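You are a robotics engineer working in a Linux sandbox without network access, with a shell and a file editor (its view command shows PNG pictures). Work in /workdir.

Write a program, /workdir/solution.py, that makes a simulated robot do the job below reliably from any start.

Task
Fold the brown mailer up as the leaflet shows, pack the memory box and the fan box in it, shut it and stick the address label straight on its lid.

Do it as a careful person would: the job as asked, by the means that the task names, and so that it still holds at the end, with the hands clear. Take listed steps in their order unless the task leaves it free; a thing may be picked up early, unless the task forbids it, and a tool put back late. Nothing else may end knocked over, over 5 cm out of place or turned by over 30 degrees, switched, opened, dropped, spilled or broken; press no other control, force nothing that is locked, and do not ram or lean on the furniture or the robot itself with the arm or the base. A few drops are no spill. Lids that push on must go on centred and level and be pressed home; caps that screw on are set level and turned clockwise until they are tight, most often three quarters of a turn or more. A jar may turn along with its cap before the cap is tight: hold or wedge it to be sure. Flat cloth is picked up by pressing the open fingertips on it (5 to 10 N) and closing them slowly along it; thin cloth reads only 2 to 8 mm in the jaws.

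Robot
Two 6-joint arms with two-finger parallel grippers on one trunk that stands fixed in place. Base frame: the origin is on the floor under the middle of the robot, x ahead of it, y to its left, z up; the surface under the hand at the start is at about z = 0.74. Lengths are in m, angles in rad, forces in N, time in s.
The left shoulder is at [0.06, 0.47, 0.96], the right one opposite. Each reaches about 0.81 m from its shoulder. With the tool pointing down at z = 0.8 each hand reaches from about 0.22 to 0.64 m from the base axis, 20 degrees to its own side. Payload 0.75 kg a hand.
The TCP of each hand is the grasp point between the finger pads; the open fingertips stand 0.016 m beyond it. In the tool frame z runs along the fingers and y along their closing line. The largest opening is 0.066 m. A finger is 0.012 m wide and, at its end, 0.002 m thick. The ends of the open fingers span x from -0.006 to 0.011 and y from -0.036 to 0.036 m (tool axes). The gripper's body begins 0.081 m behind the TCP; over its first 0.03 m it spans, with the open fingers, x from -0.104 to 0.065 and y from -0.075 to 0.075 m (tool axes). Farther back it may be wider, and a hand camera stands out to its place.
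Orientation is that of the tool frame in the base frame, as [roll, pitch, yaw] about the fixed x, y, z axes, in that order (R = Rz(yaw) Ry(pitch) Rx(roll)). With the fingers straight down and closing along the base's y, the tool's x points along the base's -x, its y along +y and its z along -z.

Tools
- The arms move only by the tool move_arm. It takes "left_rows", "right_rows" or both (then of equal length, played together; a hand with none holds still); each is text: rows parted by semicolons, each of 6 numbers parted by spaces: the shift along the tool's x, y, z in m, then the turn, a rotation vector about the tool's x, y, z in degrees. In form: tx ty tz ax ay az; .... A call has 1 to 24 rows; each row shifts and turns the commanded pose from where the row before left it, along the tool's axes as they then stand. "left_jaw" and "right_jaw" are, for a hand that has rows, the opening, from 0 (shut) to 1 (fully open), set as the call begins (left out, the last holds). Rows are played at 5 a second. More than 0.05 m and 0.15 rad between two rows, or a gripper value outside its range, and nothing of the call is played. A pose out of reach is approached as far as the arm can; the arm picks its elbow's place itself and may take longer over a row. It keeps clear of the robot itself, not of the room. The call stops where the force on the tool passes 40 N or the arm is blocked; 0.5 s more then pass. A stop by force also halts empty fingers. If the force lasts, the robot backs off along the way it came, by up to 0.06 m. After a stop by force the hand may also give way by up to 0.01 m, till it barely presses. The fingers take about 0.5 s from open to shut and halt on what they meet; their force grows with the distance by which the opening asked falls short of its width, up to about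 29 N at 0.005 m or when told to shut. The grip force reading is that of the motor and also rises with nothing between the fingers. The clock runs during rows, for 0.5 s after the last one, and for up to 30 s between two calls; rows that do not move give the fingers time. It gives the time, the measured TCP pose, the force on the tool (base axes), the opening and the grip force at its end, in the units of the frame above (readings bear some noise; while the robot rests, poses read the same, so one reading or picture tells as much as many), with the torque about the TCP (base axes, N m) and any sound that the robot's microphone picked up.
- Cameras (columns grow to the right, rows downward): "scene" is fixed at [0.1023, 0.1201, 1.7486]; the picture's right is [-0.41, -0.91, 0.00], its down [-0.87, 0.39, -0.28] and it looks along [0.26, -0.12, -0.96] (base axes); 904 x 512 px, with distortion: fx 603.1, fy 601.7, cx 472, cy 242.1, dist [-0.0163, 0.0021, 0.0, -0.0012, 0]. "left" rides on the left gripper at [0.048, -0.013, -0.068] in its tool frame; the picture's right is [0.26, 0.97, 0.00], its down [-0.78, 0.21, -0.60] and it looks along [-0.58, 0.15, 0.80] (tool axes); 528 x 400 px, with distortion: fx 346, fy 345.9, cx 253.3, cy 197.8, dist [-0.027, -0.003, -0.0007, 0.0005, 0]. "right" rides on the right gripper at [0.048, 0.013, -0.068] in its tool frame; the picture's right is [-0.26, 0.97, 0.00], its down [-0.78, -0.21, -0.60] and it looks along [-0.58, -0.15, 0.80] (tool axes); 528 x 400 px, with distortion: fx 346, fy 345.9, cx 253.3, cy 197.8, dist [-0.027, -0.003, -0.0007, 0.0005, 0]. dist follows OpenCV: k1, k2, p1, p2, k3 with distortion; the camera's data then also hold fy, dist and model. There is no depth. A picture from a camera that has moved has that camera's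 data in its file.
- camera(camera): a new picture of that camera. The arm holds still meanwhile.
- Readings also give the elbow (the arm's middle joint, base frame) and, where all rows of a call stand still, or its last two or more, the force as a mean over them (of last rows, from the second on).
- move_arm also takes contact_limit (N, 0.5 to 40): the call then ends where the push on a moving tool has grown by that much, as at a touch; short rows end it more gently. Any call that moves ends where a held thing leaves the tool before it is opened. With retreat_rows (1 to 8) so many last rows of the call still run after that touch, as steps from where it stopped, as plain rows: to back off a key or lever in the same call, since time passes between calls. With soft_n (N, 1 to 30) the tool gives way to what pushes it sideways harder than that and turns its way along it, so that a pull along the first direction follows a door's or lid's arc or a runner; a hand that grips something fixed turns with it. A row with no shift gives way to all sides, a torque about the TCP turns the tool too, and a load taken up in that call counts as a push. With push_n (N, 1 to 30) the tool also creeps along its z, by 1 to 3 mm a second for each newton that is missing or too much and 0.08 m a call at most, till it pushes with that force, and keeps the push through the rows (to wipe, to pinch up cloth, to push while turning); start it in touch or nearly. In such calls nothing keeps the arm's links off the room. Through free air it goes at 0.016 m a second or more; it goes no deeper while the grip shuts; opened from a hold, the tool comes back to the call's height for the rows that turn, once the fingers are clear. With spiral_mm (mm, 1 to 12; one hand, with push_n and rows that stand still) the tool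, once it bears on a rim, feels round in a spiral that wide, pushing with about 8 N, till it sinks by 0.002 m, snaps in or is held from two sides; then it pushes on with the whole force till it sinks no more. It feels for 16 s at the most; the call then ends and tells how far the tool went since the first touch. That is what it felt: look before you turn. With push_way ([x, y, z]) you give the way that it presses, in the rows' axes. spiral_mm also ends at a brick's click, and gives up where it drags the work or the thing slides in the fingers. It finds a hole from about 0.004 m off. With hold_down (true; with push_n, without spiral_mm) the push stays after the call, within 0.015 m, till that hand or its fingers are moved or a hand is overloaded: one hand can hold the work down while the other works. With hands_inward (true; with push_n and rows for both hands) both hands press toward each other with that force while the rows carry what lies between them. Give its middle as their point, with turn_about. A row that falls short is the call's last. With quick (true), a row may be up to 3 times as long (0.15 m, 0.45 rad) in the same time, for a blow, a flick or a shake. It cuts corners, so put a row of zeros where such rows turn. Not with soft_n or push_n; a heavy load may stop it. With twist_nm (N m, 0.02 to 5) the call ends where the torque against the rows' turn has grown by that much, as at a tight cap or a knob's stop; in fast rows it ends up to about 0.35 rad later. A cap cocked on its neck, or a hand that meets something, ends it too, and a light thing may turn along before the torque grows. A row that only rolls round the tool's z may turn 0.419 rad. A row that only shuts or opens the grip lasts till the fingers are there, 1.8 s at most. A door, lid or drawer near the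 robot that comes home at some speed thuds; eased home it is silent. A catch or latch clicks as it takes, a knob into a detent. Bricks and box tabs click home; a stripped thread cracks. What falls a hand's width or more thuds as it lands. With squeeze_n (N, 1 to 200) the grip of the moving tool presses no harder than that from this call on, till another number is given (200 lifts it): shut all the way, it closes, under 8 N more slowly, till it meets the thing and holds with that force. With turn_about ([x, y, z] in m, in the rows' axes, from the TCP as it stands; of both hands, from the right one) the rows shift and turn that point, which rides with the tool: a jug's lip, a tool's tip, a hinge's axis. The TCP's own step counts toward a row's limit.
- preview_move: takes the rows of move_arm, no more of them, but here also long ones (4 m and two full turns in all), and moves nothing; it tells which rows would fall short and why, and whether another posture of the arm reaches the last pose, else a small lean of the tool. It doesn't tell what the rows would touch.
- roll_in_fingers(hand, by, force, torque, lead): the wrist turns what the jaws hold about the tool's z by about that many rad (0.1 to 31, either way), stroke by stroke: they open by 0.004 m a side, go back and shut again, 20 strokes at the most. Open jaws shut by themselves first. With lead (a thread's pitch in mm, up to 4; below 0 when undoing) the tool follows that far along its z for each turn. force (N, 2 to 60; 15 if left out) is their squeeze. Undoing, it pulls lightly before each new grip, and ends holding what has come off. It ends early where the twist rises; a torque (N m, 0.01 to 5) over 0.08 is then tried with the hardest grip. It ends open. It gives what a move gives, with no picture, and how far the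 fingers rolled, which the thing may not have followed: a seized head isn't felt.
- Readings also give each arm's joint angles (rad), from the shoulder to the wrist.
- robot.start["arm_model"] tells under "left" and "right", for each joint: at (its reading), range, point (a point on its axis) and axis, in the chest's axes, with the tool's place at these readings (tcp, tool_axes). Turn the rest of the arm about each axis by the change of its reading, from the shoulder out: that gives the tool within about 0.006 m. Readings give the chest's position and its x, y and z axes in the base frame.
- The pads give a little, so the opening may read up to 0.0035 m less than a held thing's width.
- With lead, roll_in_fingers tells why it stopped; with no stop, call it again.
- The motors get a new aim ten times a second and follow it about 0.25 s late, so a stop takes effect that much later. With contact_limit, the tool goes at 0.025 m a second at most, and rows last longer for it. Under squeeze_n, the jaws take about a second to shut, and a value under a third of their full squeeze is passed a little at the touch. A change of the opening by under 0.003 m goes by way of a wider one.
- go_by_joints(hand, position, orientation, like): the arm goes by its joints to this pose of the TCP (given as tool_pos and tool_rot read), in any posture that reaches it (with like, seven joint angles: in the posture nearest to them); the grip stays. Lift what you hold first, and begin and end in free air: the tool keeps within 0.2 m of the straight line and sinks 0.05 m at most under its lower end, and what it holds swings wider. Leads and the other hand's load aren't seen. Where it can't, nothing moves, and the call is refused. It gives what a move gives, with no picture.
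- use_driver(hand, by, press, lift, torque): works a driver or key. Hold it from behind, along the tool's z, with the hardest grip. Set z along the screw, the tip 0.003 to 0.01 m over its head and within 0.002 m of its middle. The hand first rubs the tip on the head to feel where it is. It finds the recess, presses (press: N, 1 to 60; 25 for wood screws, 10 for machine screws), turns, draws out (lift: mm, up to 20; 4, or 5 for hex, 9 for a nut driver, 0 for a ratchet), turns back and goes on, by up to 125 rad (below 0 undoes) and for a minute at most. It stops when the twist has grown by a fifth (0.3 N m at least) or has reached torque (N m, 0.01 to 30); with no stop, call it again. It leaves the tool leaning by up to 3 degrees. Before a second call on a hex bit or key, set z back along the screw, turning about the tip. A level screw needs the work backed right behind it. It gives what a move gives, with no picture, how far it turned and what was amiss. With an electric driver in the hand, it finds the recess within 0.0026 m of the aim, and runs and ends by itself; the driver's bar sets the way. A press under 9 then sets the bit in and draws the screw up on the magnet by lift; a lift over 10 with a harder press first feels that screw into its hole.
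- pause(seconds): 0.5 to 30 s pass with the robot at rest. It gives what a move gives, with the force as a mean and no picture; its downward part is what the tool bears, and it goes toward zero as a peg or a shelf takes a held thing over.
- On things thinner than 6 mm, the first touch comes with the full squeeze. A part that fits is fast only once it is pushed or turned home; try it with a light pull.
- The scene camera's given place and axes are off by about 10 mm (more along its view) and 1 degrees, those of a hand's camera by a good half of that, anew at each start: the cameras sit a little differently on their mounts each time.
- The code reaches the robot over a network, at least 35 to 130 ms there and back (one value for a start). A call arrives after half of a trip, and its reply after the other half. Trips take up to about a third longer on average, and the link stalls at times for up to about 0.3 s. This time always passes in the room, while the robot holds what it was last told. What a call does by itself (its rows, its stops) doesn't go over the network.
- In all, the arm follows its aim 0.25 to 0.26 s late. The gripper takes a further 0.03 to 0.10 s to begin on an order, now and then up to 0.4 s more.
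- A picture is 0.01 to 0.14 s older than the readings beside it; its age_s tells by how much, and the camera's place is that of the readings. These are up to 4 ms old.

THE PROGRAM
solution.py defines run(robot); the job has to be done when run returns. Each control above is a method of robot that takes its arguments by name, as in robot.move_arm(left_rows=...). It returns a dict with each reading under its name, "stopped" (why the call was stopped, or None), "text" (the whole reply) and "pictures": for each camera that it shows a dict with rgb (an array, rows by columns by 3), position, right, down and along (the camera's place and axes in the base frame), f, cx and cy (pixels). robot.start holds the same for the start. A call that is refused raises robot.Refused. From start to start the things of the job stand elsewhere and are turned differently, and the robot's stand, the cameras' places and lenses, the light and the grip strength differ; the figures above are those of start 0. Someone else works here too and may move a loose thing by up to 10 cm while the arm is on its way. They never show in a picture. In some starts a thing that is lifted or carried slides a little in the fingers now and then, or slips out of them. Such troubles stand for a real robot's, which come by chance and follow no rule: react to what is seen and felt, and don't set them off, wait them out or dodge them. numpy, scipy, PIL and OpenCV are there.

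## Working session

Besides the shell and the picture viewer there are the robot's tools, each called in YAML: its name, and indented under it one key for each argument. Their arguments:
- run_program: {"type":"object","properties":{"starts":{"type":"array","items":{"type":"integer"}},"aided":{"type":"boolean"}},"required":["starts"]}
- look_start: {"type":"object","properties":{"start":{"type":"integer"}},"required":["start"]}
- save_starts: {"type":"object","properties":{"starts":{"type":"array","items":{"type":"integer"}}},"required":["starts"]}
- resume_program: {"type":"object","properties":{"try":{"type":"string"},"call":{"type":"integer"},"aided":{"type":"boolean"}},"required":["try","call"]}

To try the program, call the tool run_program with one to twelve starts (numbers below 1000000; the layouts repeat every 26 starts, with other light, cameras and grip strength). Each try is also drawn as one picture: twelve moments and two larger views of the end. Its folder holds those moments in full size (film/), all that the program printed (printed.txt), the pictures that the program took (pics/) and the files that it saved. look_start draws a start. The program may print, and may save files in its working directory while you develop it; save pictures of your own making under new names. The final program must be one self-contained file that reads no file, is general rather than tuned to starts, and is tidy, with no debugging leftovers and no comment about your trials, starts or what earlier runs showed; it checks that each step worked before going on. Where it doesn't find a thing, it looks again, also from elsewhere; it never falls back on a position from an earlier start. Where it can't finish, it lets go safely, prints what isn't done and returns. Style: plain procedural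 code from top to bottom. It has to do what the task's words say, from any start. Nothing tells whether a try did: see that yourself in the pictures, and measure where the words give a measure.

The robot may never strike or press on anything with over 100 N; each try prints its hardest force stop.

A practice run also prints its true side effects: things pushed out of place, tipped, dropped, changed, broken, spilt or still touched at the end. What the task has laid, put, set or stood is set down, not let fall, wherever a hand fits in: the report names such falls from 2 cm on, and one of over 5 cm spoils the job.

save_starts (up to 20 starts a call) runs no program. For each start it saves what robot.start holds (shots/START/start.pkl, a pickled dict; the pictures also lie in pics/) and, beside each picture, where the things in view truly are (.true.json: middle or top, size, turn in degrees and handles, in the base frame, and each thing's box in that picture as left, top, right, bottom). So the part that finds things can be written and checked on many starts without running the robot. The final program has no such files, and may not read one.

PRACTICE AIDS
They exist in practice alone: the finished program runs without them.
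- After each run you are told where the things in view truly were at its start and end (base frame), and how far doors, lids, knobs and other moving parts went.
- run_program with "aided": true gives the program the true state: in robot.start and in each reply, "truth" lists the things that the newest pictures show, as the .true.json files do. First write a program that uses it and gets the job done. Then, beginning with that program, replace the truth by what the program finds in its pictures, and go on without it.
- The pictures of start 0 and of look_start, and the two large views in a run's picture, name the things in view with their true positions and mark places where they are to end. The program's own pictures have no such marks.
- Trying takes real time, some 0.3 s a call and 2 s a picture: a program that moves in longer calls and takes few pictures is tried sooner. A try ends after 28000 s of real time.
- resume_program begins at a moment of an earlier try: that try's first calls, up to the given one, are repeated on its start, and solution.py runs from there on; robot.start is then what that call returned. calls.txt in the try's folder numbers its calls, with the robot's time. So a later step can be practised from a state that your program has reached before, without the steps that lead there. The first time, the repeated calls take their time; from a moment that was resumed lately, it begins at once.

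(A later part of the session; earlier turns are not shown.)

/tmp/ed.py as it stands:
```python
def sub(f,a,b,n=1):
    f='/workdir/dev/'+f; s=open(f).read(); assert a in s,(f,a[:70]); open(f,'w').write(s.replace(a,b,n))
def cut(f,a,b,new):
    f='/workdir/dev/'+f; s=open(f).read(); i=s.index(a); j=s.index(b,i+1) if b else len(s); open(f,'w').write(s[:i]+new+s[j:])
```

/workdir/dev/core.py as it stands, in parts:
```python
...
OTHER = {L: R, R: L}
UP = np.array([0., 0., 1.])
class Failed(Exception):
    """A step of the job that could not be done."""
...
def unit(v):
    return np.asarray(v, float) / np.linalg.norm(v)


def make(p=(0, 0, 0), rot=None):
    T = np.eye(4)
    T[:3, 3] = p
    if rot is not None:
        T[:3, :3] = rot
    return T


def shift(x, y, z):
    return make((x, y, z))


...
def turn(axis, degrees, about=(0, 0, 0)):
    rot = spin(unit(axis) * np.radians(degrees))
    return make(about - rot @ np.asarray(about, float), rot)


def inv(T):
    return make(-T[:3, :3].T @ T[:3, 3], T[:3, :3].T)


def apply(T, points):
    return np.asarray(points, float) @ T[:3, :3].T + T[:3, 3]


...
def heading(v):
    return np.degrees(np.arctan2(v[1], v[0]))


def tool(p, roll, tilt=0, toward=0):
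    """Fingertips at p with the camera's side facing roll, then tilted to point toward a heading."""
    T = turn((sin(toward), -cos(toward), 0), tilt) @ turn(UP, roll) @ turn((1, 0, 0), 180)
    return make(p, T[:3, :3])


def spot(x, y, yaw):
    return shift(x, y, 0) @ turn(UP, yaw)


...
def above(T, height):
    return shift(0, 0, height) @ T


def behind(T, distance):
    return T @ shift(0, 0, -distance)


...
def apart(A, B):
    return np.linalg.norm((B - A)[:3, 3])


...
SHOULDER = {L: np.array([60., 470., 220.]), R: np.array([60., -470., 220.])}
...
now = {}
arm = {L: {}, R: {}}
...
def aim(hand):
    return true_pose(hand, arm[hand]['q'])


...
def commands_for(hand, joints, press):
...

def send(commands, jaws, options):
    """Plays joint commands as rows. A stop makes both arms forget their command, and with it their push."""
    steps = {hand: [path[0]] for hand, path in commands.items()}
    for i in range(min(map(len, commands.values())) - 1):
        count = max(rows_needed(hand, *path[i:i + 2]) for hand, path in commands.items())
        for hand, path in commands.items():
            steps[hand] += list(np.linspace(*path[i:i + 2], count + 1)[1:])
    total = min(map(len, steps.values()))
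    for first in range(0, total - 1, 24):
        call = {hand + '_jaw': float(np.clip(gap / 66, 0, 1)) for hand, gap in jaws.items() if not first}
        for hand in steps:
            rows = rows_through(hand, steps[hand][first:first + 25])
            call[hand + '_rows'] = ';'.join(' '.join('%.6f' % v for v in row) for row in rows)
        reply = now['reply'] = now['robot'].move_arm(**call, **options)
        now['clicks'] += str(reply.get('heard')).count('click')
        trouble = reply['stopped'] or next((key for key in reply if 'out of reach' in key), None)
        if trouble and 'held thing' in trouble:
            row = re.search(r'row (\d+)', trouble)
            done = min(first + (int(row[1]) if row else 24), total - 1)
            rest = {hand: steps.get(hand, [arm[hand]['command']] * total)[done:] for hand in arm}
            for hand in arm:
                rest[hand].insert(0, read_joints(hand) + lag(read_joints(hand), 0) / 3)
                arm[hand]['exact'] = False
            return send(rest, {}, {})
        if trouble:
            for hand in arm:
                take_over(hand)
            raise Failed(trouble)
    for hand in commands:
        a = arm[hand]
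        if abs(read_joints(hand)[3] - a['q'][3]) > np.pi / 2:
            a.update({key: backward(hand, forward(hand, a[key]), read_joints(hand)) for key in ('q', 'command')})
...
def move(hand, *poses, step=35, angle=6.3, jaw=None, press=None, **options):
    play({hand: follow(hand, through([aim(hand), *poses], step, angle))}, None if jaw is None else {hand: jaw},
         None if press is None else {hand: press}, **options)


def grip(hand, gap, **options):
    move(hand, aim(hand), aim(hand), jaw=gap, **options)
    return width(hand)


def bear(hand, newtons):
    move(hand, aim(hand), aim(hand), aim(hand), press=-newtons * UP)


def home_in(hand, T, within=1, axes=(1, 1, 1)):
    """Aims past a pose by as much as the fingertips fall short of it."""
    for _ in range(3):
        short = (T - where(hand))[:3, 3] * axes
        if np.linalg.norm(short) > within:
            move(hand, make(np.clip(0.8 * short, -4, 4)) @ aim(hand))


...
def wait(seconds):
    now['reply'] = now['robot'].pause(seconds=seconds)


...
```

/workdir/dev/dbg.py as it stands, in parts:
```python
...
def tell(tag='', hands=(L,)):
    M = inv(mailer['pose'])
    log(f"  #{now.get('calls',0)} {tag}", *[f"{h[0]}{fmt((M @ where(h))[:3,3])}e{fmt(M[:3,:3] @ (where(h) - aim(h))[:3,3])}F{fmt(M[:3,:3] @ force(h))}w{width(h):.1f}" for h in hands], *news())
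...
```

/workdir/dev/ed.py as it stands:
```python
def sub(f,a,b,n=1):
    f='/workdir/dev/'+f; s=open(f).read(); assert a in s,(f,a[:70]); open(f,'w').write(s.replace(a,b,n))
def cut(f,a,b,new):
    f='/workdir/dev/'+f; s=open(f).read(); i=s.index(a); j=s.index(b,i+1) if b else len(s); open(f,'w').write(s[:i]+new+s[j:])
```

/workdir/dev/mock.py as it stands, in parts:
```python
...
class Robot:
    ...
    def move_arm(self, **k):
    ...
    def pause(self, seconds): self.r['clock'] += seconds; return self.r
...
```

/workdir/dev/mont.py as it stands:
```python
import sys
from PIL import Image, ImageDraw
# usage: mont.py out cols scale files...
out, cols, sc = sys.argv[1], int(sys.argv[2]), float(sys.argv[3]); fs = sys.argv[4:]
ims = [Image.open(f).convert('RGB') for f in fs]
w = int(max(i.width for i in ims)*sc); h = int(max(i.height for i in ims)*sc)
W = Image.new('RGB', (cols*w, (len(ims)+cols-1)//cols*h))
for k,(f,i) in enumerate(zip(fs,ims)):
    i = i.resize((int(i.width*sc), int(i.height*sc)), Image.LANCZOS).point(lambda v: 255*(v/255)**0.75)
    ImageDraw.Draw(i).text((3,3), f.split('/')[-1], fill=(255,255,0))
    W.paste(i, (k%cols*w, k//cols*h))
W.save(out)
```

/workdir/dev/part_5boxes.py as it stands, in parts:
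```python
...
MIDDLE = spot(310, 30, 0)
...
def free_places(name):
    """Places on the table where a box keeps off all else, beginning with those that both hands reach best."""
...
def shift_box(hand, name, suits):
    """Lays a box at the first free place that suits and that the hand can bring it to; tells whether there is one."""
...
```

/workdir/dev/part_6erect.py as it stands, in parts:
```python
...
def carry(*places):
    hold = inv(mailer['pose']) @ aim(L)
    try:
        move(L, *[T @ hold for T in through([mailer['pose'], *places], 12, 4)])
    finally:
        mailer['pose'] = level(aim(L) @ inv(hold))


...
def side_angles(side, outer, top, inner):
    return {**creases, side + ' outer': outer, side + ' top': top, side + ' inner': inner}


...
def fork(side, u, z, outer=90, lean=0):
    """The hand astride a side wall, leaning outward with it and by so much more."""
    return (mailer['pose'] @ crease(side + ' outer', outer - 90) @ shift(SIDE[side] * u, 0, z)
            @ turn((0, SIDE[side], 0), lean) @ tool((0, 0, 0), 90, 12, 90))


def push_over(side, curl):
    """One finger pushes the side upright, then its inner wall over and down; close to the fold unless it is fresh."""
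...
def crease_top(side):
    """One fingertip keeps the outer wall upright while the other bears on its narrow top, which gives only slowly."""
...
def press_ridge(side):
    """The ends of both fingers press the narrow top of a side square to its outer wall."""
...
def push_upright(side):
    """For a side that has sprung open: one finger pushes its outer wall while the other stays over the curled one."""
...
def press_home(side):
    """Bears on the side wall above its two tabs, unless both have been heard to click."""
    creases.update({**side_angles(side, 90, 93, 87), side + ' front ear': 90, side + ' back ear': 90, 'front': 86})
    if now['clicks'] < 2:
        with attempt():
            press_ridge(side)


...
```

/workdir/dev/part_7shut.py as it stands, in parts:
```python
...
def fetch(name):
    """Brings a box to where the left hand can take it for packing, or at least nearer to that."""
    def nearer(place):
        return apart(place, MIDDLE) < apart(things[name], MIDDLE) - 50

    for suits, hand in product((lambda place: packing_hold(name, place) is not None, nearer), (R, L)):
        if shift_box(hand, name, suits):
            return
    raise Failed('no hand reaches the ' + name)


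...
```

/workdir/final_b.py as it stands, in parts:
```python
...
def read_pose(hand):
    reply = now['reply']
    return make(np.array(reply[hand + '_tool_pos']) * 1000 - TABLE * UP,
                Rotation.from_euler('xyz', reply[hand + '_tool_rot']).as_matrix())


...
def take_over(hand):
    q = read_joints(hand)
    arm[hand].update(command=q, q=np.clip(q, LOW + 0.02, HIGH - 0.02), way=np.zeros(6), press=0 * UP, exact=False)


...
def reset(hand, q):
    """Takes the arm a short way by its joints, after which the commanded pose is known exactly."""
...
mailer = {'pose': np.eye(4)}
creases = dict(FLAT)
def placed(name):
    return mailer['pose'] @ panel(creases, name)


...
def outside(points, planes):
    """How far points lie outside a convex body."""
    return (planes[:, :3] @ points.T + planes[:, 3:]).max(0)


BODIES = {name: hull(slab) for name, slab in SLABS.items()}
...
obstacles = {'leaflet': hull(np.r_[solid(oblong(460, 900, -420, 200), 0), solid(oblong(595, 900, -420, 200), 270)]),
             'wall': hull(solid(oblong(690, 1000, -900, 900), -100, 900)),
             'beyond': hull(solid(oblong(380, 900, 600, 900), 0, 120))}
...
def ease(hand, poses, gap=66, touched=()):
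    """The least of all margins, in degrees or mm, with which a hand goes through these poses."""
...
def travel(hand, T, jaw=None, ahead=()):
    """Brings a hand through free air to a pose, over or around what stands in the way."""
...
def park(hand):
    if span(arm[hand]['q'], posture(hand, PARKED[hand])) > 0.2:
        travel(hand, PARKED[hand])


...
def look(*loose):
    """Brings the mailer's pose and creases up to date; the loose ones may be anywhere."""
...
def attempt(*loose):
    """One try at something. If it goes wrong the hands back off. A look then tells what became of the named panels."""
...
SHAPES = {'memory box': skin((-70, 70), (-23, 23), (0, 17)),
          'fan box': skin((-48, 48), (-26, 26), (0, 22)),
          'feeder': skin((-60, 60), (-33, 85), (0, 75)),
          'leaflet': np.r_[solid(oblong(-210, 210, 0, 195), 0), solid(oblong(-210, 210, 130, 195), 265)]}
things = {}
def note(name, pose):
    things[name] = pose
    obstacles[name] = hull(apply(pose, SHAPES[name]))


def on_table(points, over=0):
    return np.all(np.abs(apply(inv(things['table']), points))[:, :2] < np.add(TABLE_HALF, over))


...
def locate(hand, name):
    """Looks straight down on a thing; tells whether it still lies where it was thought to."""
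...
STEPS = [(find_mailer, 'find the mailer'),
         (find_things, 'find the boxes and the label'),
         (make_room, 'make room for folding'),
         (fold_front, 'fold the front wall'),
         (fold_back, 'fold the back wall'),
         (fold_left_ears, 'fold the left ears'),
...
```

```bash
cd /workdir && python3 dev/mont.py /tmp/m267.png 4 0.6 $(for n in 349 353 376 379 406 412 424 427; do echo runs/089_start267/pics/${n}_left.png; done); sed -n '33,66p;98,128p;391,433p;553,623p' dev/part_6erect.py; grep -n -A26 "^def attempt" dev/part_*.py | cut -d- -f3- 
```

```text
def slope(name):
    return np.degrees(np.arccos(np.clip(panel(creases, name)[2, 2], -1, 1)))


def let_up():
    if now.pop('holding', False):
        move(R, above(aim(R), 11), step=4, press=0 * UP)
        move(R, above(behind(aim(R), 30), 5))


def stand_back():
    let_up()
    park(R)


def hold_down(point):
    """The right hand presses on the flat flap or lays its fingers across a finished wall."""
    p = apply(mailer['pose'], point)
    way = heading(p - SHOULDER[R] if point == ON_FLAP else -point[0] * mailer['pose'][:, 0])
    T = max((tool(p, way + 180, tilt, way) for tilt in ((45, 35, 25) if point == ON_FLAP else (69,))),
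            key=lambda T: min(slack(posture(R, T)[None]), 10))
    if now.get('holding') != point or apart(where(R), T) > (20 if point == ON_FLAP else 7):
        let_up()
        if clearances(R, [posture(R, T)])['other arm'] < 20 and width(L) > 10:
            park(L)
        travel(R, above(behind(T, 30), 14), {ON_FLAP: 66, ON_LEFT_WALL: 50}.get(point, 60))
        now['holding'] = point
        settle(R, above(T, 9), 2)
        move(R, above(aim(R), -9), step=5)
    if not arm[R]['press'].any():
        bear(R, 22 if point == ON_FLAP else 18)
        tell('held', [R])


def left_wall_hold(height):
    return mailer['pose'] @ tool((-90, -8, height), 90, 10, 90)


def take_left_wall(height=45):
    stand_back()
    travel(L, behind(left_wall_hold(height), 45), 30)
    move(L, left_wall_hold(height), step=12)
    if grip(L, 0) < 4:
        raise Failed('the side wall is not in the hand')


def leave_left_wall():
    grip(L, 26)
    move(L, behind(aim(L), 50))


def turn_right_side_out():
    """Half a turn takes all the range that the wrist has, so it must start from the right place."""
    while not lies_at(right_out()):
        with attempt('floor'):
            yaw = heading(mailer['pose'][:, 0]) % 360
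            if yaw > 200 and not 0 < posture(L, left_wall_hold(45))[5] < HIGH[5] - 0.03:
                carry_by_front(1, left_out() @ turn(UP, -4))
            else:
                take_left_wall()
                places = [mailer['pose'], *[spot(440, 350, via) for via in (210, 150) if via < yaw], right_out()]
                carry(*[above(T, 4) for T in places], right_out())
                leave_left_wall()


SWING = (-28, 18, 62, 105, 146)
PUSHES = {
    'left front ear': ((-133, -74), (36, 39, 41, 43, 48), (72, 58, 40, 20, 0), (235, 222, 207, 192, 176)),
    'left back ear': ((-133, 74), (43, 45, 43, 42, 41), (-56, -35, -10, 8, 24), (150, 160, 172, 187, 200)),
    'right front ear': ((133, -74), (22, 36, 40, 40, 48), (125, 162, 165, 165, 178), (60, 60, 60, 60, 70)),
    'right back ear': ((133, 74), (50, 50, 50, 48, 41), (225, 210, 180, 150, 123), (160, 138, 102, 82, 80))}


def push_round(name):
    """Pushes an ear so far past square that it springs back to square."""
    def at(angle):
        tip = apply(panel({**creases, 'front': 90, 'back': 90, name: angle}, name), (*point, -4))
        tilt, toward, roll = (np.interp(angle, SWING, values) for values in turns)
        return mailer['pose'] @ tool(tip, roll, tilt, toward)

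    point, *turns = PUSHES[name]
    path = [at(angle) for angle in np.linspace(creases[name] - 14, 149, 20)]
    travel(L, behind(path[0], 60), 0, path)
    move(L, *path, step=15)
    tell(name, [L])
    wait(8)
    move(L, *[at(angle) for angle in np.linspace(149, 68, 8)])
    move(L, behind(aim(L), 70))
    creases[name] = 87


def fold_ear(name, held):
    """If the push has shifted the whole mailer, the ear is taken to be still flat."""
    before = mailer['pose']
    with attempt(name):
        hold_down(held)
        push_round(name)
    if apart(before, mailer['pose']) > 10:
        creases[name] = min(creases[name], 0)
        let_up()


def lay_out(place):
    while not lies_at(place):
        with attempt('floor'):
            carry_by_front(1, place)


def roll_side(side):
    """Straddles the side wall's fold, creases it between the fingers, pinches the wall shut and draws the tabs down."""
    curl = creases[side + ' top'] + creases[side + ' inner']
    if curl > 97:
        press_ridge(side)
        look(side + ' outer', side + ' inner')
    if curl > 65:
        push_upright(side)
    else:
        push_over(side, curl)
        if curl > 25:
            crease_top(side)
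    move(L, fork(side, 82, 55), step=4)
    move(L, fork(side, 77, 48), fork(side, 77, 21), step=4, jaw=38)
    tell('forked', [L])
    now['clicks'] = 0
    creases.update(side_angles(side, 50, 55, 65))
    move(L, fork(side, 90, 23), step=3, jaw=0)
    for u, squeeze in ((91, 15), (92, 20), (92, 27)):
        grip(L, 0, squeeze_n=200)
        tell('pinched', [L])
        grip(L, 0, squeeze_n=squeeze)
        move(L, fork(side, u, 13), step=2, press=-14 * UP)
        tell('drawn', [L])
        if now['clicks'] >= 2:
            break
        if squeeze < 27:
            move(L, aim(L), fork(side, 90, 24), step=4, jaw=15, press=0 * UP)
    move(L, aim(L), aim(L), jaw=45, squeeze_n=200, press=0 * UP)
    move(L, behind(aim(L), 85))
    if now['clicks']:
        creases.update(side_angles(side, 90, 90, 90))


def stands(side):
    """A side wall whose tabs have not caught springs open again."""
    return creases[side + ' outer'] > 80 and creases[side + ' top'] > 45


def press_home(side):
    """Bears on the side wall above its two tabs, unless both have been heard to click."""
    creases.update({**side_angles(side, 90, 93, 87), side + ' front ear': 90, side + ' back ear': 90, 'front': 86})
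    if now['clicks'] < 2:
        with attempt():
            press_ridge(side)


def fold_left_side():
    while not stands(L):
        lay_out(left_out())
        with attempt('left outer', 'left inner'):
            hold_down(ON_FLAP)
            if creases['left top'] > 20:
                roll_side(L)
            elif creases['left outer'] > 30:
                curl_left_side()
            elif slope('left inner') > 14:
                nudge_walls()
                raise_left_side()
            else:
                start_flap('left inner')
    press_home(L)


def fold_right_ears():
    for name in ('right back ear', 'right front ear'):
        while creases[name] < 72:
            turn_right_side_out()
            fold_ear(name, ON_LEFT_WALL)


dev/part_3see.py:331:def attempt(*loose):
    """One try at something. If it goes wrong the hands back off. A look then tells what became of the named panels."""
    now['tries'] -= 1
    if now['tries'] < 0:
        raise Failed('it did not work in several tries')
    try:
        yield
    except Failed as trouble:
        print('Trying again:', trouble)
        back_off(L)
        if 'holding' not in now:
            back_off(R)
    if loose:
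        look(*[name for name in loose if name != 'floor'])
```

View /tmp/m267.png

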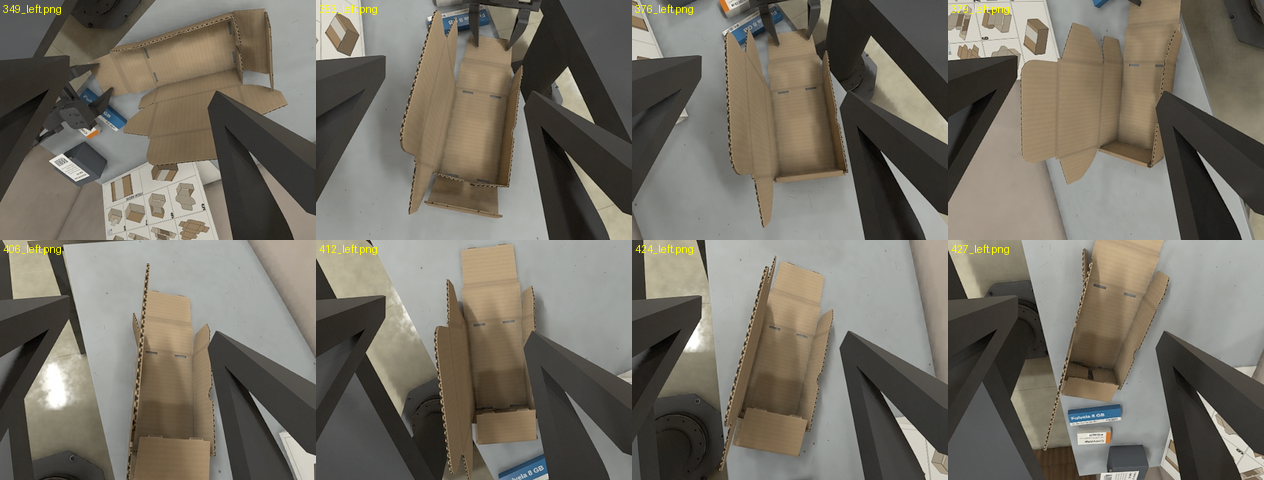

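```bash
cd /workdir && awk '$1>=304 && $1<=357' runs/089_start267/calls.txt | sed 's/ s move_arm//; s/ s / /' | tr '\n' ';'; echo; echo; grep -B3 -A1 go_by runs/089_start262/calls.txt | sed 's/ s move_arm//; s/ s / /' | tr '\n' ';' | cut -c1-1200; echo; sed -n '67,74p;494,552p;624,670p' dev/part_6erect.py; grep -A34 "^def look" dev/part_3see.py
```

```text
304 648.2 camera;305 652.3;306 653.4 pause;307 653.5 camera;308 658.8;309 663.0;310 663.8;311 666.2;312 669.3;313 671.7;314 673.2;315 674.4;316 681.0 pause;317 682.7;318 689.3 pause;319 690.4;320 691.6;321 693.8;322 696.5;323 697.6;324 698.6;325 700.7;326 701.7 go_by_joints;327 706.9;328 708.0 pause;329 708.1 camera;330 710.2;331 711.3 pause;332 711.5 camera;333 718.3;334 719.1;335 720.3;336 721.1;337 722.0;338 722.8;339 724.3;340 725.5;341 731.1 pause;342 732.6;343 733.8;344 734.7;345 735.6 go_by_joints;346 739.3;347 744.8;348 747.8;349 749.3;350 750.5;351 756.0;352 761.4;353 762.6;354 763.7;355 768.5;356 769.6 pause;357 769.8 camera;

1 0.8 go_by_joints;2 3.1;3 4.1 go_by_joints;4 6.2;--;50 94.5 camera;51 100.2;52 103.5;53 104.8 go_by_joints;54 107.6;--;58 112.7 pause;59 112.8 camera;60 114.5;61 115.8 go_by_joints;62 119.4;--;67 125.1 camera;68 130.8;69 132.5;70 133.8 go_by_joints;71 137.0;72 138.2 pause;73 138.3 camera;74 142.7;75 143.9 go_by_joints;76 149.0;--;258 527.4;259 528.7;260 533.9;261 535.2 go_by_joints;262 537.0;--;265 553.1;266 554.4;267 557.9;268 559.1 go_by_joints;269 562.8;--;320 687.1;321 688.2;322 690.2;323 691.3 go_by_joints;324 692.9 pause;--;356 754.8 camera;357 757.1;358 757.9;359 758.8 go_by_joints;360 762.4;--;374 799.3 pause;375 799.4 camera;376 803.8;377 805.1 go_by_joints;378 806.4;--;409 886.2;410 887.5;411 889.0;412 890.3 go_by_joints;413 893.3;--;428 933.8 pause;429 933.9 camera;430 938.8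;431 940.1 go_by_joints;432 941.4;--;477 1044.4;478 1045.5;479 1047.0;480 1048.3 go_by_joints;481 1051.3;--;601 1266.2 pause;602 1266.3 camera;603 1270.2;604 1271.5 go_by_joints;605 1273.1;--;685 1439.3;686 1441.6;687 1443.8;688 1445.0 go_by_joints;689 1447.3;--;692 1454.2;693 1455.3 pause;694 1455.4 camera;695 1457.2 go_by_joints;696 1459.1;697 1460.4 go_by_joints;698 1463.3;--;715 1514.0 pause;716 

def carry(*places):
    hold = inv(mailer['pose']) @ aim(L)
    try:
        move(L, *[T @ hold for T in through([mailer['pose'], *places], 12, 4)])
    finally:
        mailer['pose'] = level(aim(L) @ inv(hold))


def fork(side, u, z, outer=90, lean=0):
    """The hand astride a side wall, leaning outward with it and by so much more."""
    return (mailer['pose'] @ crease(side + ' outer', outer - 90) @ shift(SIDE[side] * u, 0, z)
            @ turn((0, SIDE[side], 0), lean) @ tool((0, 0, 0), 90, 12, 90))


def push_over(side, curl):
    """One finger pushes the side upright, then its inner wall over and down; close to the fold unless it is fresh."""
    def against(*angles):
        steep = max(104.5, sum(angles))
        u, _, z = apply(panel(side_angles(side, *angles), side + ' inner'), (s * 234, 0, 0))
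        return fork(side, s * u - depth * cos(steep) + 24.3, z - depth * sin(steep))

    s, outer, top, inner = SIDE[side], creases[side + ' outer'] - 9, 0.56 * curl, 0.44 * curl
    depth, bent = (53, 39) if curl > 25 else (36, 17)
    travel(L, behind(against(outer, top, inner), 65), 44)
    move(L, *[against(angle, top, inner) for angle in np.linspace(outer, 90, 10)], step=12)
    move(L, against(90, 18, bent - 10), step=2, press=-2.5 * s * mailer['pose'][:3, 0])
    tell('upright', [L])
    move(L, *[against(90, angle, bent) for angle in np.linspace(20, 85, 9)], press=0 * UP)
    tell('top', [L])


def crease_top(side):
    """One fingertip keeps the outer wall upright while the other bears on its narrow top, which gives only slowly."""
    move(L, fork(side, 87, 62, 90, 14), fork(side, 88, 68, 90, 45), step=4, angle=4)
    grip(L, 11.5)
    move(L, fork(side, 88, 65, 90, 45), step=1)
    for newtons in (18, 22):
        bear(L, newtons)
        tell('bear', [L])
        wait(6)
    tell('narrow', [L])
    move(L, fork(side, 88, 67, 90, 45), step=1, press=0 * UP)
    grip(L, 44)


def press_ridge(side):
    """The ends of both fingers press the narrow top of a side square to its outer wall."""
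    T = placed(side + ' outer') @ crease(side + ' outer', -90) @ tool((SIDE[side] * 88.5, -8, 71), 90 - 90 * SIDE[side])
    travel(L, behind(T, 30), 58)
    settle(L, behind(T, 11))
    move(L, behind(aim(L), -11), step=3)
    move(L, *[aim(L)] * 3, press=22 * T[:3, 2])
    tell('ridge', [L])
    wait(5)
    move(L, behind(T, 30), step=8, press=0 * UP)


def push_upright(side):
    """For a side that has sprung open: one finger pushes its outer wall while the other stays over the curled one."""
    outer = creases[side + ' outer']
    path = [fork(side, 72, 66, outer, 18), *[fork(side, 65, 68, angle, 18) for angle in np.linspace(outer, 90, 9)]]
    travel(L, behind(path[0], 45), 66, path)
    move(L, *path, fork(side, 76, 64, 90, 18), step=7)
    tell('again', [L])
    grip(L, 44)


def tip_over():
    """Stands the tray on its open side, so that the table folds that side's outer wall."""
    take_left_wall()
    carry(TIPPING)
    hold = inv(TIPPING) @ aim(L)
    path = [above(TIPPING @ crease('right outer', -angle) @ hold, 2 + angle / 8) for angle in np.linspace(0, 93, 17)]
    move(L, *path)
    tell('tipped', [L])
    wait(7)
    move(L, *path[::-1], TIPPING @ hold)
    carry(right_out())
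    leave_left_wall()
    creases['right outer'] = 42


def fold_right_side():
    while not stands(R):
        turn_right_side_out()
        with attempt('right outer', 'right inner', 'right wing'):
            if creases['right outer'] > 26:
                hold_down(ON_LEFT_WALL)
                roll_side(R)
            else:
                tip_over()
    press_home(R)
def look(*loose):
    """Brings the mailer's pose and creases up to date; the loose ones may be anywhere."""
    views = []
    for enough in (0.72, 0.62, 0.52, 0.42):
        views = views[-2:] + [view_from(L, T) for T in telling_views(loose)]
        agreement, pose, angles = track(views, loose, len(views) > 2)
        if agreement > enough:
            mailer['pose'] = pose
            creases.update({name: angles[name] for name in (*loose, *swaying(), 'back')})
            return
        loose = list(dict.fromkeys([*loose, *swaying()]))
    raise Failed('the mailer is not seen')


@contextmanager
def attempt(*loose):
    """One try at something. If it goes wrong the hands back off. A look then tells what became of the named panels."""
    now['tries'] -= 1
    if now['tries'] < 0:
        raise Failed('it did not work in several tries')
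    try:
        yield
    except Failed as trouble:
        print('Trying again:', trouble)
        back_off(L)
        if 'holding' not in now:
            back_off(R)
    if loose:
        look(*[name for name in loose if name != 'floor'])
```

```bash
cd /workdir && grep -h -B2 -A2 "right hand): the force" runs/0[78]*/log.txt | cut -c1-170 | head -24; echo; for s in 085 087; do for d in runs/${s}_*; do echo -n "${d#runs/}: "; awk '/MARK fold_left_ears/{p=1} /MARK fold_right_side/{p=0} p && /heard/' $d/log.txt | sed "s/.*!! //; s/{'heard': '//; s/'}//" | tr '\n' ';'; echo; done; done
```

```text
  #336 pinched l(-90,1,24)e(0,1,1)F(2,-4,1)w8.2 lt=69 li=111
  #338 drawn l(-90,2,16)e(1,2,3)F(3,-0,18)w8.6 lt=73 li=108
  !! 340 {'stopped': 'stopped in row 1 (right hand): the force on the tool passed its limit at 40 N (the readings are from after the'}
>> Trying again: stopped in row 1 (right hand): the force on the tool passed its limit at 40 N (the readings are from after the stop); the commanded pose is now the measu
#349 look 0.83 1.3s moved (-1.3,0.3,-0.3) err (-0.9,0.5,-0.4)t0 lo=52 li=54/64 rbe=-14/-1 BAD
  #350 held r(211,-5,4)e(5,1,-1)F(-2,-1,17)w65.8 M(5,-1,0)t0 lfe=82 lo=51 lt=44 li=64
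--
  #730 (65,109,42) l(-20,-23,88)e(0,1,1)F(0,0,6)w50.3 l=66
  #731 on lid l(-19,-27,92)e(1,2,2)F(-2,-5,4)w49.8 t=98
  !! 733 {'stopped': 'stopped in row 3 (right hand): the force on the tool passed its limit at 40 N (the readings are from after the'}
>> Trying again: stopped in row 3 (right hand): the force on the tool passed its limit at 40 N (the readings are from after the stop); the commanded pose is now the measu
#742 look 0.82 1.9s moved (0.3,4.8,-0.8) err (1.3,1.1,0.5)t0 l=128/97 t=55/82 BAD
MARK shut 743 clock 1461 cpu 77 pics 100

085_start168: 317 click, click;427 click, click;
085_start181: 316 click, click;416 click, click;
085_start197: 353 click, click;462 click, click;
085_start202: 344 click, click;441 click, click;
085_start205: 331 click, click;431 click, click;
085_start210: 343 click, click;454 click, click;
085_start213: 329 click, click;431 click, click;
085_start218: 366 click, click;467 click, click;
085_start219: 336 click, click;442 click, click;
085_start221: 323 click, click;423 click, click;
085_start228: 316 click, click;414 click, click;
085_start231: 318 click, click;419 click, click;
087_start232: 334 click, click;443 click, click;
087_start233: 321 click, click;417 click, click;
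087_start234: 343 click, click;441 click, click;
087_start235: 349 click, click;453 click, click;
087_start236: 350 click, click;452 click, click;
087_start237: 320 click, click;420 click, click;
087_start238: 364 click, click;474 click, click;
087_start239: 315 click, click;417 click, click;
087_start240: 338 click, click;446 click, click;
087_start241: 334 click, click;451 click, click;
087_start242: 339 click, click;437 click, click;
087_start243: 340 click, click;437 click, click;
```

```bash
cd /workdir && cat dev/part_5boxes.py; ls runs/089_start257/pics | grep png | sort -n | tail -52 | head -22 | tr '\n' ' '
```

```text
# ---------------------------------------------------------------- carrying the boxes

def easy(hand, T, name):
    return posture(hand, T)[4] > 0 and ease(hand, [behind(T, 45), T], 66, [name, 'other arm']) > 2


# Where a box is hard to get at, the jaws may stand a little turned or leaning; they bring it into line as they shut.
SLANTS = [np.eye(4), turn(UP, 10), turn(UP, -10),
          *[shift(0, 0, 3) @ turn((1, 0, 0), lean, (0, 0, 10)) for lean in (7, -7)], turn(UP, 20), turn(UP, -20)]
HOLDS = [tool((along, 0, 6), roll, tilt)
         for along in (0, 18, -18) for tilt in (0, 15, -15, 32, -32, 48, -48) for roll in (0, 180)]
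MIDDLE = spot(310, 30, 0)


def grasps(hand, name, pose, holds=HOLDS, slants=SLANTS):
    """The ways in which a hand can take a box across its width: the box's slant, and the hand in the box's frame."""
    return ((slant, hold) for slant in slants for hold in holds if easy(hand, pose @ slant @ hold, name))


def packing_hold(name, pose):
    """A hold that fits into the tray and keeps the left arm well off the upright lid, if there is one."""
    return next((hold for _, hold in grasps(L, name, pose, HOLDS[:6], SLANTS[:1])
                 if min(map(clearances(L, [posture(L, pose @ hold)]).get, ('lid', 'tuck'))) > 28), None)


def confirm(hand, name, pose, within, likeness):
    """Checks in the hand's own picture that a box is where it is thought to be."""
    views, turns = [picture(hand)], np.arange(-6, 7, 2)
    score, seen = match(views, name, pose, (30, 4), turns, 2)
    seen_thing(name, score, seen, views, pose)
    return score > max(likeness, 0.7 * match(views, name, pose, 30, turns, 2)[0]) and apart(pose, seen) < within


def in_hand(hand, name):
    return abs(width(hand) - np.ptp(SHAPES[name][:, 1])) < 5


def take_box(hand, name, slant, hold):
    T = things[name] @ slant @ hold
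    travel(hand, behind(T, 45), 66)
    if not confirm(hand, name, things[name], 15, 0.13):
        raise Failed('the %s is not where it was' % name)
    settle(hand, behind(T, 27), 1.5)
    move(hand, behind(aim(hand), -27), step=7)
    if apply(inv(T), where(hand)[:3, 3])[2] < -7:
        raise Failed('the fingers do not get round the ' + name)
    settle(hand, T, 2)
    grip(hand, 0)
    tell('took ' + name, [hand])
    if not in_hand(hand, name):
        raise Failed('the %s is not in the hand' % name)
    move(hand, above(T, 22), step=8)
    arm[hand]['load'] = apply(inv(hold), SHAPES[name])


def set_down(hand, name, hold, place):
    arm[hand]['load'] = np.zeros((0, 3))
    note(name, above(level(place), place[2, 3]))
    settle(hand, above(place @ hold, 6))
    move(hand, above(aim(hand), -6), step=3)
    tell('set ' + name, [hand])
    grip(hand, width(hand) + 8)
    move(hand, behind(aim(hand), 45), step=12)


def bring_box(hand, name, slant, hold, pose, exactly=False):
    """Takes a box through the air to a pose. If it does not get there it is laid back, to be taken afresh."""
    lying = things[name]
    take_box(hand, name, slant, hold)
    with suppress(Failed):
        travel(hand, pose @ hold)
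        if in_hand(hand, name) and (not exactly or confirm(hand, name, where(hand) @ inv(hold), 13, 0.05)):
            return
    if in_hand(hand, name):
        travel(hand, above(lying @ slant @ hold, 30))
        set_down(hand, name, hold, lying @ slant)
        note(name, lying)
    raise Failed('the %s slipped in the fingers' % name)


def free_places(name):
    """Places on the table where a box keeps off all else, beginning with those that both hands reach best."""
    taken = [planes for key, planes in obstacles.items() if key != name]
    taken += [planes @ inv(placed(key)) for key, planes in BODIES.items()]
    grid = [(x, y) for x in range(250, 580, 15) for y in range(-330, 160, 15)]
    for x, y in sorted(grid, key=lambda p: apart(shift(*p, 0), MIDDLE)):
        for yaw in (90, 60, 120, 30, 150, 0):
            points = apply(spot(x, y, yaw), SHAPES[name])
            if on_table(points) and all(outside(points, planes).min() > 22 for planes in taken):
                yield spot(x, y, yaw)


def shift_box(hand, name, suits):
    """Lays a box at the first free place that suits and that the hand can bring it to; tells whether there is one."""
    if any(grasps(hand, name, things[name])) and not locate(hand, name):
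        return True
    ways = list(grasps(hand, name, things[name]))
    ways = [way for i, way in enumerate(ways) if not any(way[1] is hold for _, hold in ways[:i])]
    for place in filter(suits, islice(free_places(name), 600 if ways else 0)):
        for (slant, hold), end in product(ways, (place, place @ turn(UP, 180))):
            if easy(hand, end @ hold, name):
                bring_box(hand, name, slant, hold, above(end, 22))
                set_down(hand, name, hold, end)
                return True
    return False
419_left.png 422_left.png 431_left.png 434_left.png 454_left.png 457_left.png 481_left.png 484_left.png 503_left.png 506_left.png 525_left.png 528_left.png 531_left.png 534_left.png 548_left.png 560_left.png 563_left.png 566_left.png 570_right.png 574_right.png 584_left.png 587_left.png 
```

```bash
cd /workdir && ls runs/089_start257/pics | grep png | sort -n | tail -34 | head -12 | tr '\n' ' '; python3 dev/mont.py /tmp/m257.png 4 0.6 $(ls runs/089_start257/pics/*_right.png | sort -t/ -k4 -n | tail -4)
```

```text
570_right.png 574_right.png 584_left.png 587_left.png 592_left.png 596_right.png 599_right.png 611_left.png 614_left.png 619_left.png 625_left.png 628_left.png 
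```

View /tmp/m257.png

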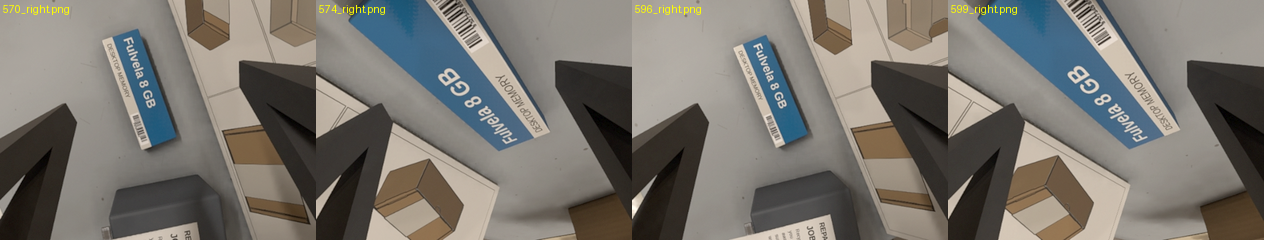

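```bash
cd /workdir
sed -n '75,86p;274,297p' dev/part_6erect.py; grep -n "heard\|clicks" dev/*.py | grep -v "^dev/old" | cut -c1-170; grep -A7 "^def on_table\|^def note" dev/part_4find.py
```

```text
def drag(place):
    T, way = mailer['pose'] @ tool((0, 40, 3), -90), (place - mailer['pose'])[:3, 3]
    travel(L, above(T, 20), 66)
    move(L, T, step=6)
    bear(L, 14)
    move(L, T, press=7 * unit(way) - 14 * UP)
    move(L, make(way) @ T, step=8)
    bear(L, 0)
    move(L, above(aim(L), 40))
    mailer['pose'] = place


def make_room():
    """Lays a box aside if the blank would push it; where there is no room for it, the other box goes first."""
    first = starting_place()
    legs = [([mailer['pose'], first], {}),
            ([first, *blank_route(first, flat_place(410)), flat_place(380)], {'front': 90}),
            ([flat_place(380), left_out()], {'front': 90, 'back': 90})]
    swept = cKDTree(np.vstack([apply(T @ panel({**FLAT, **angles}, name), RIMS[name][0][::3])
                               for stops, angles in legs for T in through(stops, 15, 4) for name in PANELS]))

    def suits(name, pose, margin):
        return swept.query(apply(pose, SHAPES[name]))[0].min() > margin

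    def lay_aside(name, farthest):
        return any(shift_box(hand, name, lambda place: apart(place, MIDDLE) < farthest and suits(name, place, 22))
                   for hand in ((L, R) if things[name][1, 3] > 40 else (R, L)))

    for name, other in permutations(sorted(BOXES, key=lambda name: things[name][1, 3])):
        while not suits(name, things[name], 15):
            with attempt():
                if not lay_aside(name, np.inf) and not lay_aside(other, apart(things[other], MIDDLE) - 30):
                    break
    park(R)


dev/core.py:262:    now.update(robot=robot, reply=robot.start, clicks=0)
dev/core.py:308:        now['clicks'] += str(reply.get('heard')).count('click')
dev/dbg.py:96:        now.update(robot=Counted(robot), clicks=0)
dev/mock.py:27:        r['clock'] += .5 + .2 * len(rows); r['heard'] = 'click, click' if k.get('squeeze_n') == 15 else None
dev/part_6erect.py:568:    now['clicks'] = 0
dev/part_6erect.py:577:        if now['clicks'] >= 2:
dev/part_6erect.py:583:    if now['clicks']:
dev/part_6erect.py:593:    """Bears on the side wall above its two tabs, unless both have been heard to click."""
dev/part_6erect.py:595:    if now['clicks'] < 2:
def note(name, pose):
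    things[name] = pose
    obstacles[name] = hull(apply(pose, SHAPES[name]))


def on_table(points, over=0):
    return np.all(np.abs(apply(inv(things['table']), points))[:, :2] < np.add(TABLE_HALF, over))


def find_leaflet(views):
    """The leaflet's foot gives its distance and turn; its leaning sheet, how far it reaches to the sides."""
    _, foot = match(views, 'leaflet', things['table'] @ spot(40, -240, -90), (18, 75), np.arange(-15, 15.1, 1.5), 3)
    score, sheet = match(views, 'leaflet', foot @ turn((1, 0, 0), 62), (54, 15), [0], 3)
```

```bash
cd /workdir/dev && cat > _e.py <<'EOF'
from ed import *
sub('core.py', '''def send(commands, jaws, options):
    """Plays joint commands as rows. A stop makes both arms forget their command, and with it their push."""
''', '''def heed(reply):
    now.update(reply=reply, clicks=now['clicks'] + str(reply.get('heard')).count('click'))
    return reply


def send(commands, jaws, options):
    """Plays joint commands as rows. A stop makes both arms forget their command, and with it their push.

    The move is taken up again if card has only left the open fingers, or if the hand that holds the mailer down
    has felt too much; that hand then presses less.
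    """
''')
sub('core.py', '''        reply = now['reply'] = now['robot'].move_arm(**call, **options)
        now['clicks'] += str(reply.get('heard')).count('click')
        trouble = reply['stopped'] or next((key for key in reply if 'out of reach' in key), None)
        if trouble and 'held thing' in trouble:
''', '''        reply = heed(now['robot'].move_arm(**call, **options))
        trouble = reply['stopped'] or next((key for key in reply if 'out of reach' in key), '')
        too_firm = '(right hand): the force' in trouble and R not in commands and arm[R]['press'][2] < -15
        if too_firm:
            commands_for(R, [arm[R]['q']], 0.7 * arm[R]['press'])
        if too_firm or 'held thing' in trouble:
''')
sub('core.py', "return send(rest, {}, {})", "return send(rest, jaws if too_firm else {}, {})")
sub('core.py', "    now['reply'] = now['robot'].pause(seconds=seconds)", "    heed(now['robot'].pause(seconds=seconds))")

cut('part_6erect.py', 'def roll_side(side):', 'def press_home(side):', '''def draw_tabs(side):
    """Pinches the side wall shut and slides the fingers down it, which draws its tabs into their slots."""
    creases.update(side_angles(side, 50, 55, 65))
    move(L, fork(side, 90, 23), step=3, jaw=0)
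    for u, squeeze in ((91, 15), (92, 20), (92, 27)):
        grip(L, 0, squeeze_n=200)
        tell('pinched', [L])
        grip(L, 0, squeeze_n=squeeze)
        move(L, fork(side, u, 13), step=2, press=-14 * UP)
        tell('drawn', [L])
        if now['clicks'] >= 2:
            break
        if squeeze < 27:
            move(L, aim(L), fork(side, 90, 24), step=4, jaw=15, press=0 * UP)
    move(L, aim(L), aim(L), jaw=45, squeeze_n=200, press=0 * UP)
    move(L, behind(aim(L), 85))
    if now['clicks']:
        creases.update(side_angles(side, 90, 90, 90))


def roll_side(side):
    """Brings the side upright, creases its top and comes down astride of it."""
    now['clicks'] = 0
    curl = creases[side + ' top'] + creases[side + ' inner']
    if curl > 97:
        press_ridge(side)
        look(side + ' outer', side + ' inner')
    if curl > 65:
        push_upright(side)
    else:
        push_over(side, curl)
        if curl > 25:
            crease_top(side)
    move(L, fork(side, 82, 55), step=4)
    move(L, fork(side, 77, 48), fork(side, 77, 21), step=4, jaw=38)
    tell('forked', [L])
    draw_tabs(side)


def stands(side):
    return creases[side + ' outer'] > 80 and creases[side + ' top'] > 45


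def latched(side):
    """A side whose tabs have not caught mostly springs open; if it stands without a click, they are drawn again."""
    for _ in range(2):
        if stands(side) and not now['clicks']:
            with attempt(side + ' outer', side + ' inner'):
                travel(L, behind(fork(side, 88, 23), 75), 34)
                move(L, fork(side, 88, 23), step=8)
                draw_tabs(side)
    return stands(side)


''')
sub('part_6erect.py', "while not stands(L):", "while not latched(L):")
sub('part_6erect.py', "while not stands(R):", "while not latched(R):")

sub('part_5boxes.py', '''SLANTS = [np.eye(4), turn(UP, 10), turn(UP, -10),
          *[shift(0, 0, 3) @ turn((1, 0, 0), lean, (0, 0, 10)) for lean in (7, -7)], turn(UP, 20), turn(UP, -20)]''',
'''SLANTS = [np.eye(4), turn(UP, 10), turn(UP, -10),
          *[shift(0, 0, 3) @ turn((1, 0, 0), lean, (0, 0, 10)) for lean in (7, -7)]]''')
sub('part_5boxes.py', '''MIDDLE = spot(310, 30, 0)
''', '''MIDDLE = spot(310, 30, 0)
PLACES = sorted((spot(*place) for place in product(range(250, 580, 15), range(-330, 160, 15),
                                                   (90, 60, 120, 30, 150, 0))), key=lambda T: apart(T, MIDDLE))
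''')
cut('part_5boxes.py', 'def free_places(name):', 'def shift_box(', '''def free(name, places, margin):
    """Those of the places where a box lies on the table and keeps off all else."""
    taken = [planes for key, planes in obstacles.items() if key != name]
    taken += [planes @ inv(placed(key)) for key, planes in BODIES.items()]
    for place in places:
        points = apply(place, SHAPES[name])
        if on_table(points) and all(outside(points, planes).min() > margin for planes in taken):
            yield place


def draw_out(name):
    """Drags a box that lies too hemmed in for the jaws a little toward the robot, the fingertips pressed on it."""
    top = apply(things[name], (0, 0, SHAPES[name][:, 2].max()))
    ends = [shift(-40, across, 0) @ things[name] for across in (0, 25, -25)]
    for end, hand, tilt in product(free(name, ends, 6), (R, L), (25, 38, 50)):
        toward, way = heading(top - SHOULDER[hand]), (end - things[name])[:3, 3]
        T = tool(top - 0.2 * way + 2 * UP, toward + 180, tilt, toward)
        if ease(hand, [above(T, 25), T, make(way) @ T], 12, [name, 'other arm']) > 5:
            park(OTHER[hand])
            travel(hand, above(T, 25), 12)
            slide(hand, T, way, 9)
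            note(name, end)
            locate(hand, name)
            return
    raise Failed('no hand reaches the ' + name)


''')
sub('part_5boxes.py', "islice(free_places(name), 600 if ways else 0)", "islice(free(name, PLACES, 22), 600 if ways else 0)")
sub('part_7shut.py', "    raise Failed('no hand reaches the ' + name)\n", "    draw_out(name)\n")
sub('part_6erect.py', '''    move(L, T, step=6)
    bear(L, 14)
    move(L, T, press=7 * unit(way) - 14 * UP)
    move(L, make(way) @ T, step=8)
    bear(L, 0)
    move(L, above(aim(L), 40))
''', '''    slide(L, T, way, 14)
''')
sub('core.py', '''def home_in(''', '''def slide(hand, T, way, newtons):
    """Presses the fingertips on a thing at this pose and takes it along over the table."""
    move(hand, T, step=6)
    bear(hand, newtons)
    move(hand, T, press=newtons * (unit(way) / 2 - UP))
    move(hand, make(way) @ T, step=8)
    bear(hand, 0)
    move(hand, above(aim(hand), 40))


def home_in(''')
EOF
python3 _e.py && cd .. && dev/b - && dev/m all F 2>&1 | cut -c1-200 | sed 's/441,399,-71/T/g' | tail -27
```

```text
09:52:47
1  960/ 13 {SWEPT fold_front: {leaflet: 5}, drag: 96, sets: rm310,30,90 lmT rf310,30,90 lfT }
0  963/ 16 {sets: rf475,-45,90 rm310,30,90 lmT rf310,30,90 lfT , drag: 67}
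2  951/ 12 {sets: lm550,75,-60 lm355,120,-90 lmT rf370,30,90 lfT }
3  954/ 15 {drag: 67, sets: rm310,30,90 lmT rf310,30,90 lfT }
4  946/ 15 {sets: rf295,-30,120 rm355,-105,-150 lfT rm310,30,-90 lmT , SWEPT fold_front: {leaflet: 8}, drag: 192}
5  935/ 16 {drag: 30, l:push_round<fold_ear: {beyond: 0}, sets: rm310,30,90 lmT rf310,30,90 lfT , r:take_box<bring_box: {feeder: 2}}
6  935/ 16 {sets: rm400,-45,-30 lmT rf310,30,90 lfT , drag: 26}
7  928/ 15 {sets: lm355,15,0 lmT rf310,30,90 lfT }
8  924/ 16 {sets: lm310,15,150 lmT rf310,30,90 lfT }
9  935/ 15 {sets: lf340,0,30 lfT rm310,30,-90 lmT , drag: 42, r:take_box<bring_box: {feeder: 1}}
10  936/ 11 {sets: rm430,15,60 rf295,30,150 lmT lfT , drag: 31}
11  911/ 13 {sets: lm430,0,-90 lmT lfT , drag: 60}
12  965/ 15 {drag: 143, sets: rm310,30,90 lmT rf310,30,90 lfT }
13  903/ 15 {drag: 103, sets: lmT rf310,30,90 lfT }
14  941/ 14 {SWEPT fold_front: {leaflet: 5}, drag: 110, sets: rm310,30,90 lmT rf310,30,90 lfT }
15  928/ 14 {sets: rm310,15,150 lmT rf310,30,90 lfT , drag: 71}
16  932/ 14 {sets: rf340,0,30 lfT lm310,30,90 lmT }
17  900/ 12 {sets: lmT rf310,30,90 lfT }
18  935/ 13 {sets: rm310,15,150 lmT rf310,30,90 lfT , drag: 31}
19  900/ 13 {sets: lmT rf310,30,-90 lfT }
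20  949/ 14 {drag: 90, sets: rm310,30,90 lmT rf310,30,90 lfT }
21  893/ 12 {sets: lm430,0,-60 lmT lfT , drag: 79}
22  933/ 18 {sets: rm310,15,150 lmT rf310,30,90 lfT , drag: 9}
23  898/ 14 {drag: 43, sets: lfT rm310,30,-90 lmT }
24  941/ 16 {sets: rm355,0,30 lmT rf310,30,-90 lfT }
25  934/ 16 {drag: 30, sets: rm310,30,90 lmT rf310,30,90 lfT }
```

```bash
cd /workdir && cat > dev/extra.py <<'EOF'

_make_room = make_room
def make_room():
    now['variant'] = heading(mailer['pose'][:, 0]) > -70; log('variant', now['variant']); _make_room()
STEPS[2] = (make_room, '')
_draw_tabs = draw_tabs
def draw_tabs(side):
    if side in now.setdefault('injected', []): log('REDRAW', side); return _draw_tabs(side)
    now['injected'].append(side)
    if (side == L) == now['variant']:
        creases.update(side_angles(side, 50, 55, 65))
        move(L, fork(side, 87, 23), step=3, jaw=0); tell('INJECT fail', [L])
        for h in arm: take_over(h); reset(h, arm[h]['q'])
        raise Failed('injected')
    if not MOCK:
        robot = now['robot']
        class Once:
            Refused = robot.Refused
            def move_arm(self, **k):
                now['robot'] = robot; n = k['left_rows'].count(';') + 1
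                d = read_pose(R)[:3, :3].T @ (-UP * 0.008)
                k['right_rows'] = ';'.join(['%f %f %f 0 0 0' % tuple(d)] * 2 + ['0 0 0 0 0 0'] * (n - 2))
                r = robot.move_arm(**k); log('INJECT push', n, r['stopped'])
                if not r['stopped']: robot.move_arm(right_rows=';'.join(['%f %f %f 0 0 0' % tuple(-d)] * 2))
                return r
        now['robot'] = Once()
    _draw_tabs(side); tell('after', [R])
_fetch = fetch
def fetch(name):
    if name in now.setdefault('injected', []): return _fetch(name)
    now['injected'].append(name); log('DRAW OUT', name, xyw(things[name])); draw_out(name); log('DRAWN', xyw(things[name]))
EOF
dev/b - && dev/m "23 7 5 9" F 2>&1 | cut -c1-250 | tail
```

```text
09:56:15
23 mock ok ['>> Trying again: injected\n'] 950/ 14 {drag: 43, sets: lf441,399,-71 rm310,30,-90 lm441,399,-71 }
7 mock ok ['>> Trying again: injected\n', '>> Trying again: no hand reaches the fan box\n'] 974/ 16 {sets: lm355,15,0 lm441,399,-71 rf310,30,90 lf441,399,-71 , r:let_up<hold_down: {table: -35}}
5 mock ok ['>> Trying again: injected\n', '>> Trying again: no hand reaches the fan box\n'] 992/ 18 {drag: 30, l:push_round<fold_ear: {beyond: 0}, sets: rm310,30,90 lm441,399,-71 rf310,30,90 lf441,399,-71 , r:take_box<bring_box: {feeder: 2}}
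9 mock ok ['>> Trying again: injected\n'] 991/ 18 {sets: lf340,0,30 lf441,399,-71 rm310,30,-90 lm441,399,-71 , drag: 42, r:let_up<hold_down: {table: -35}}
```

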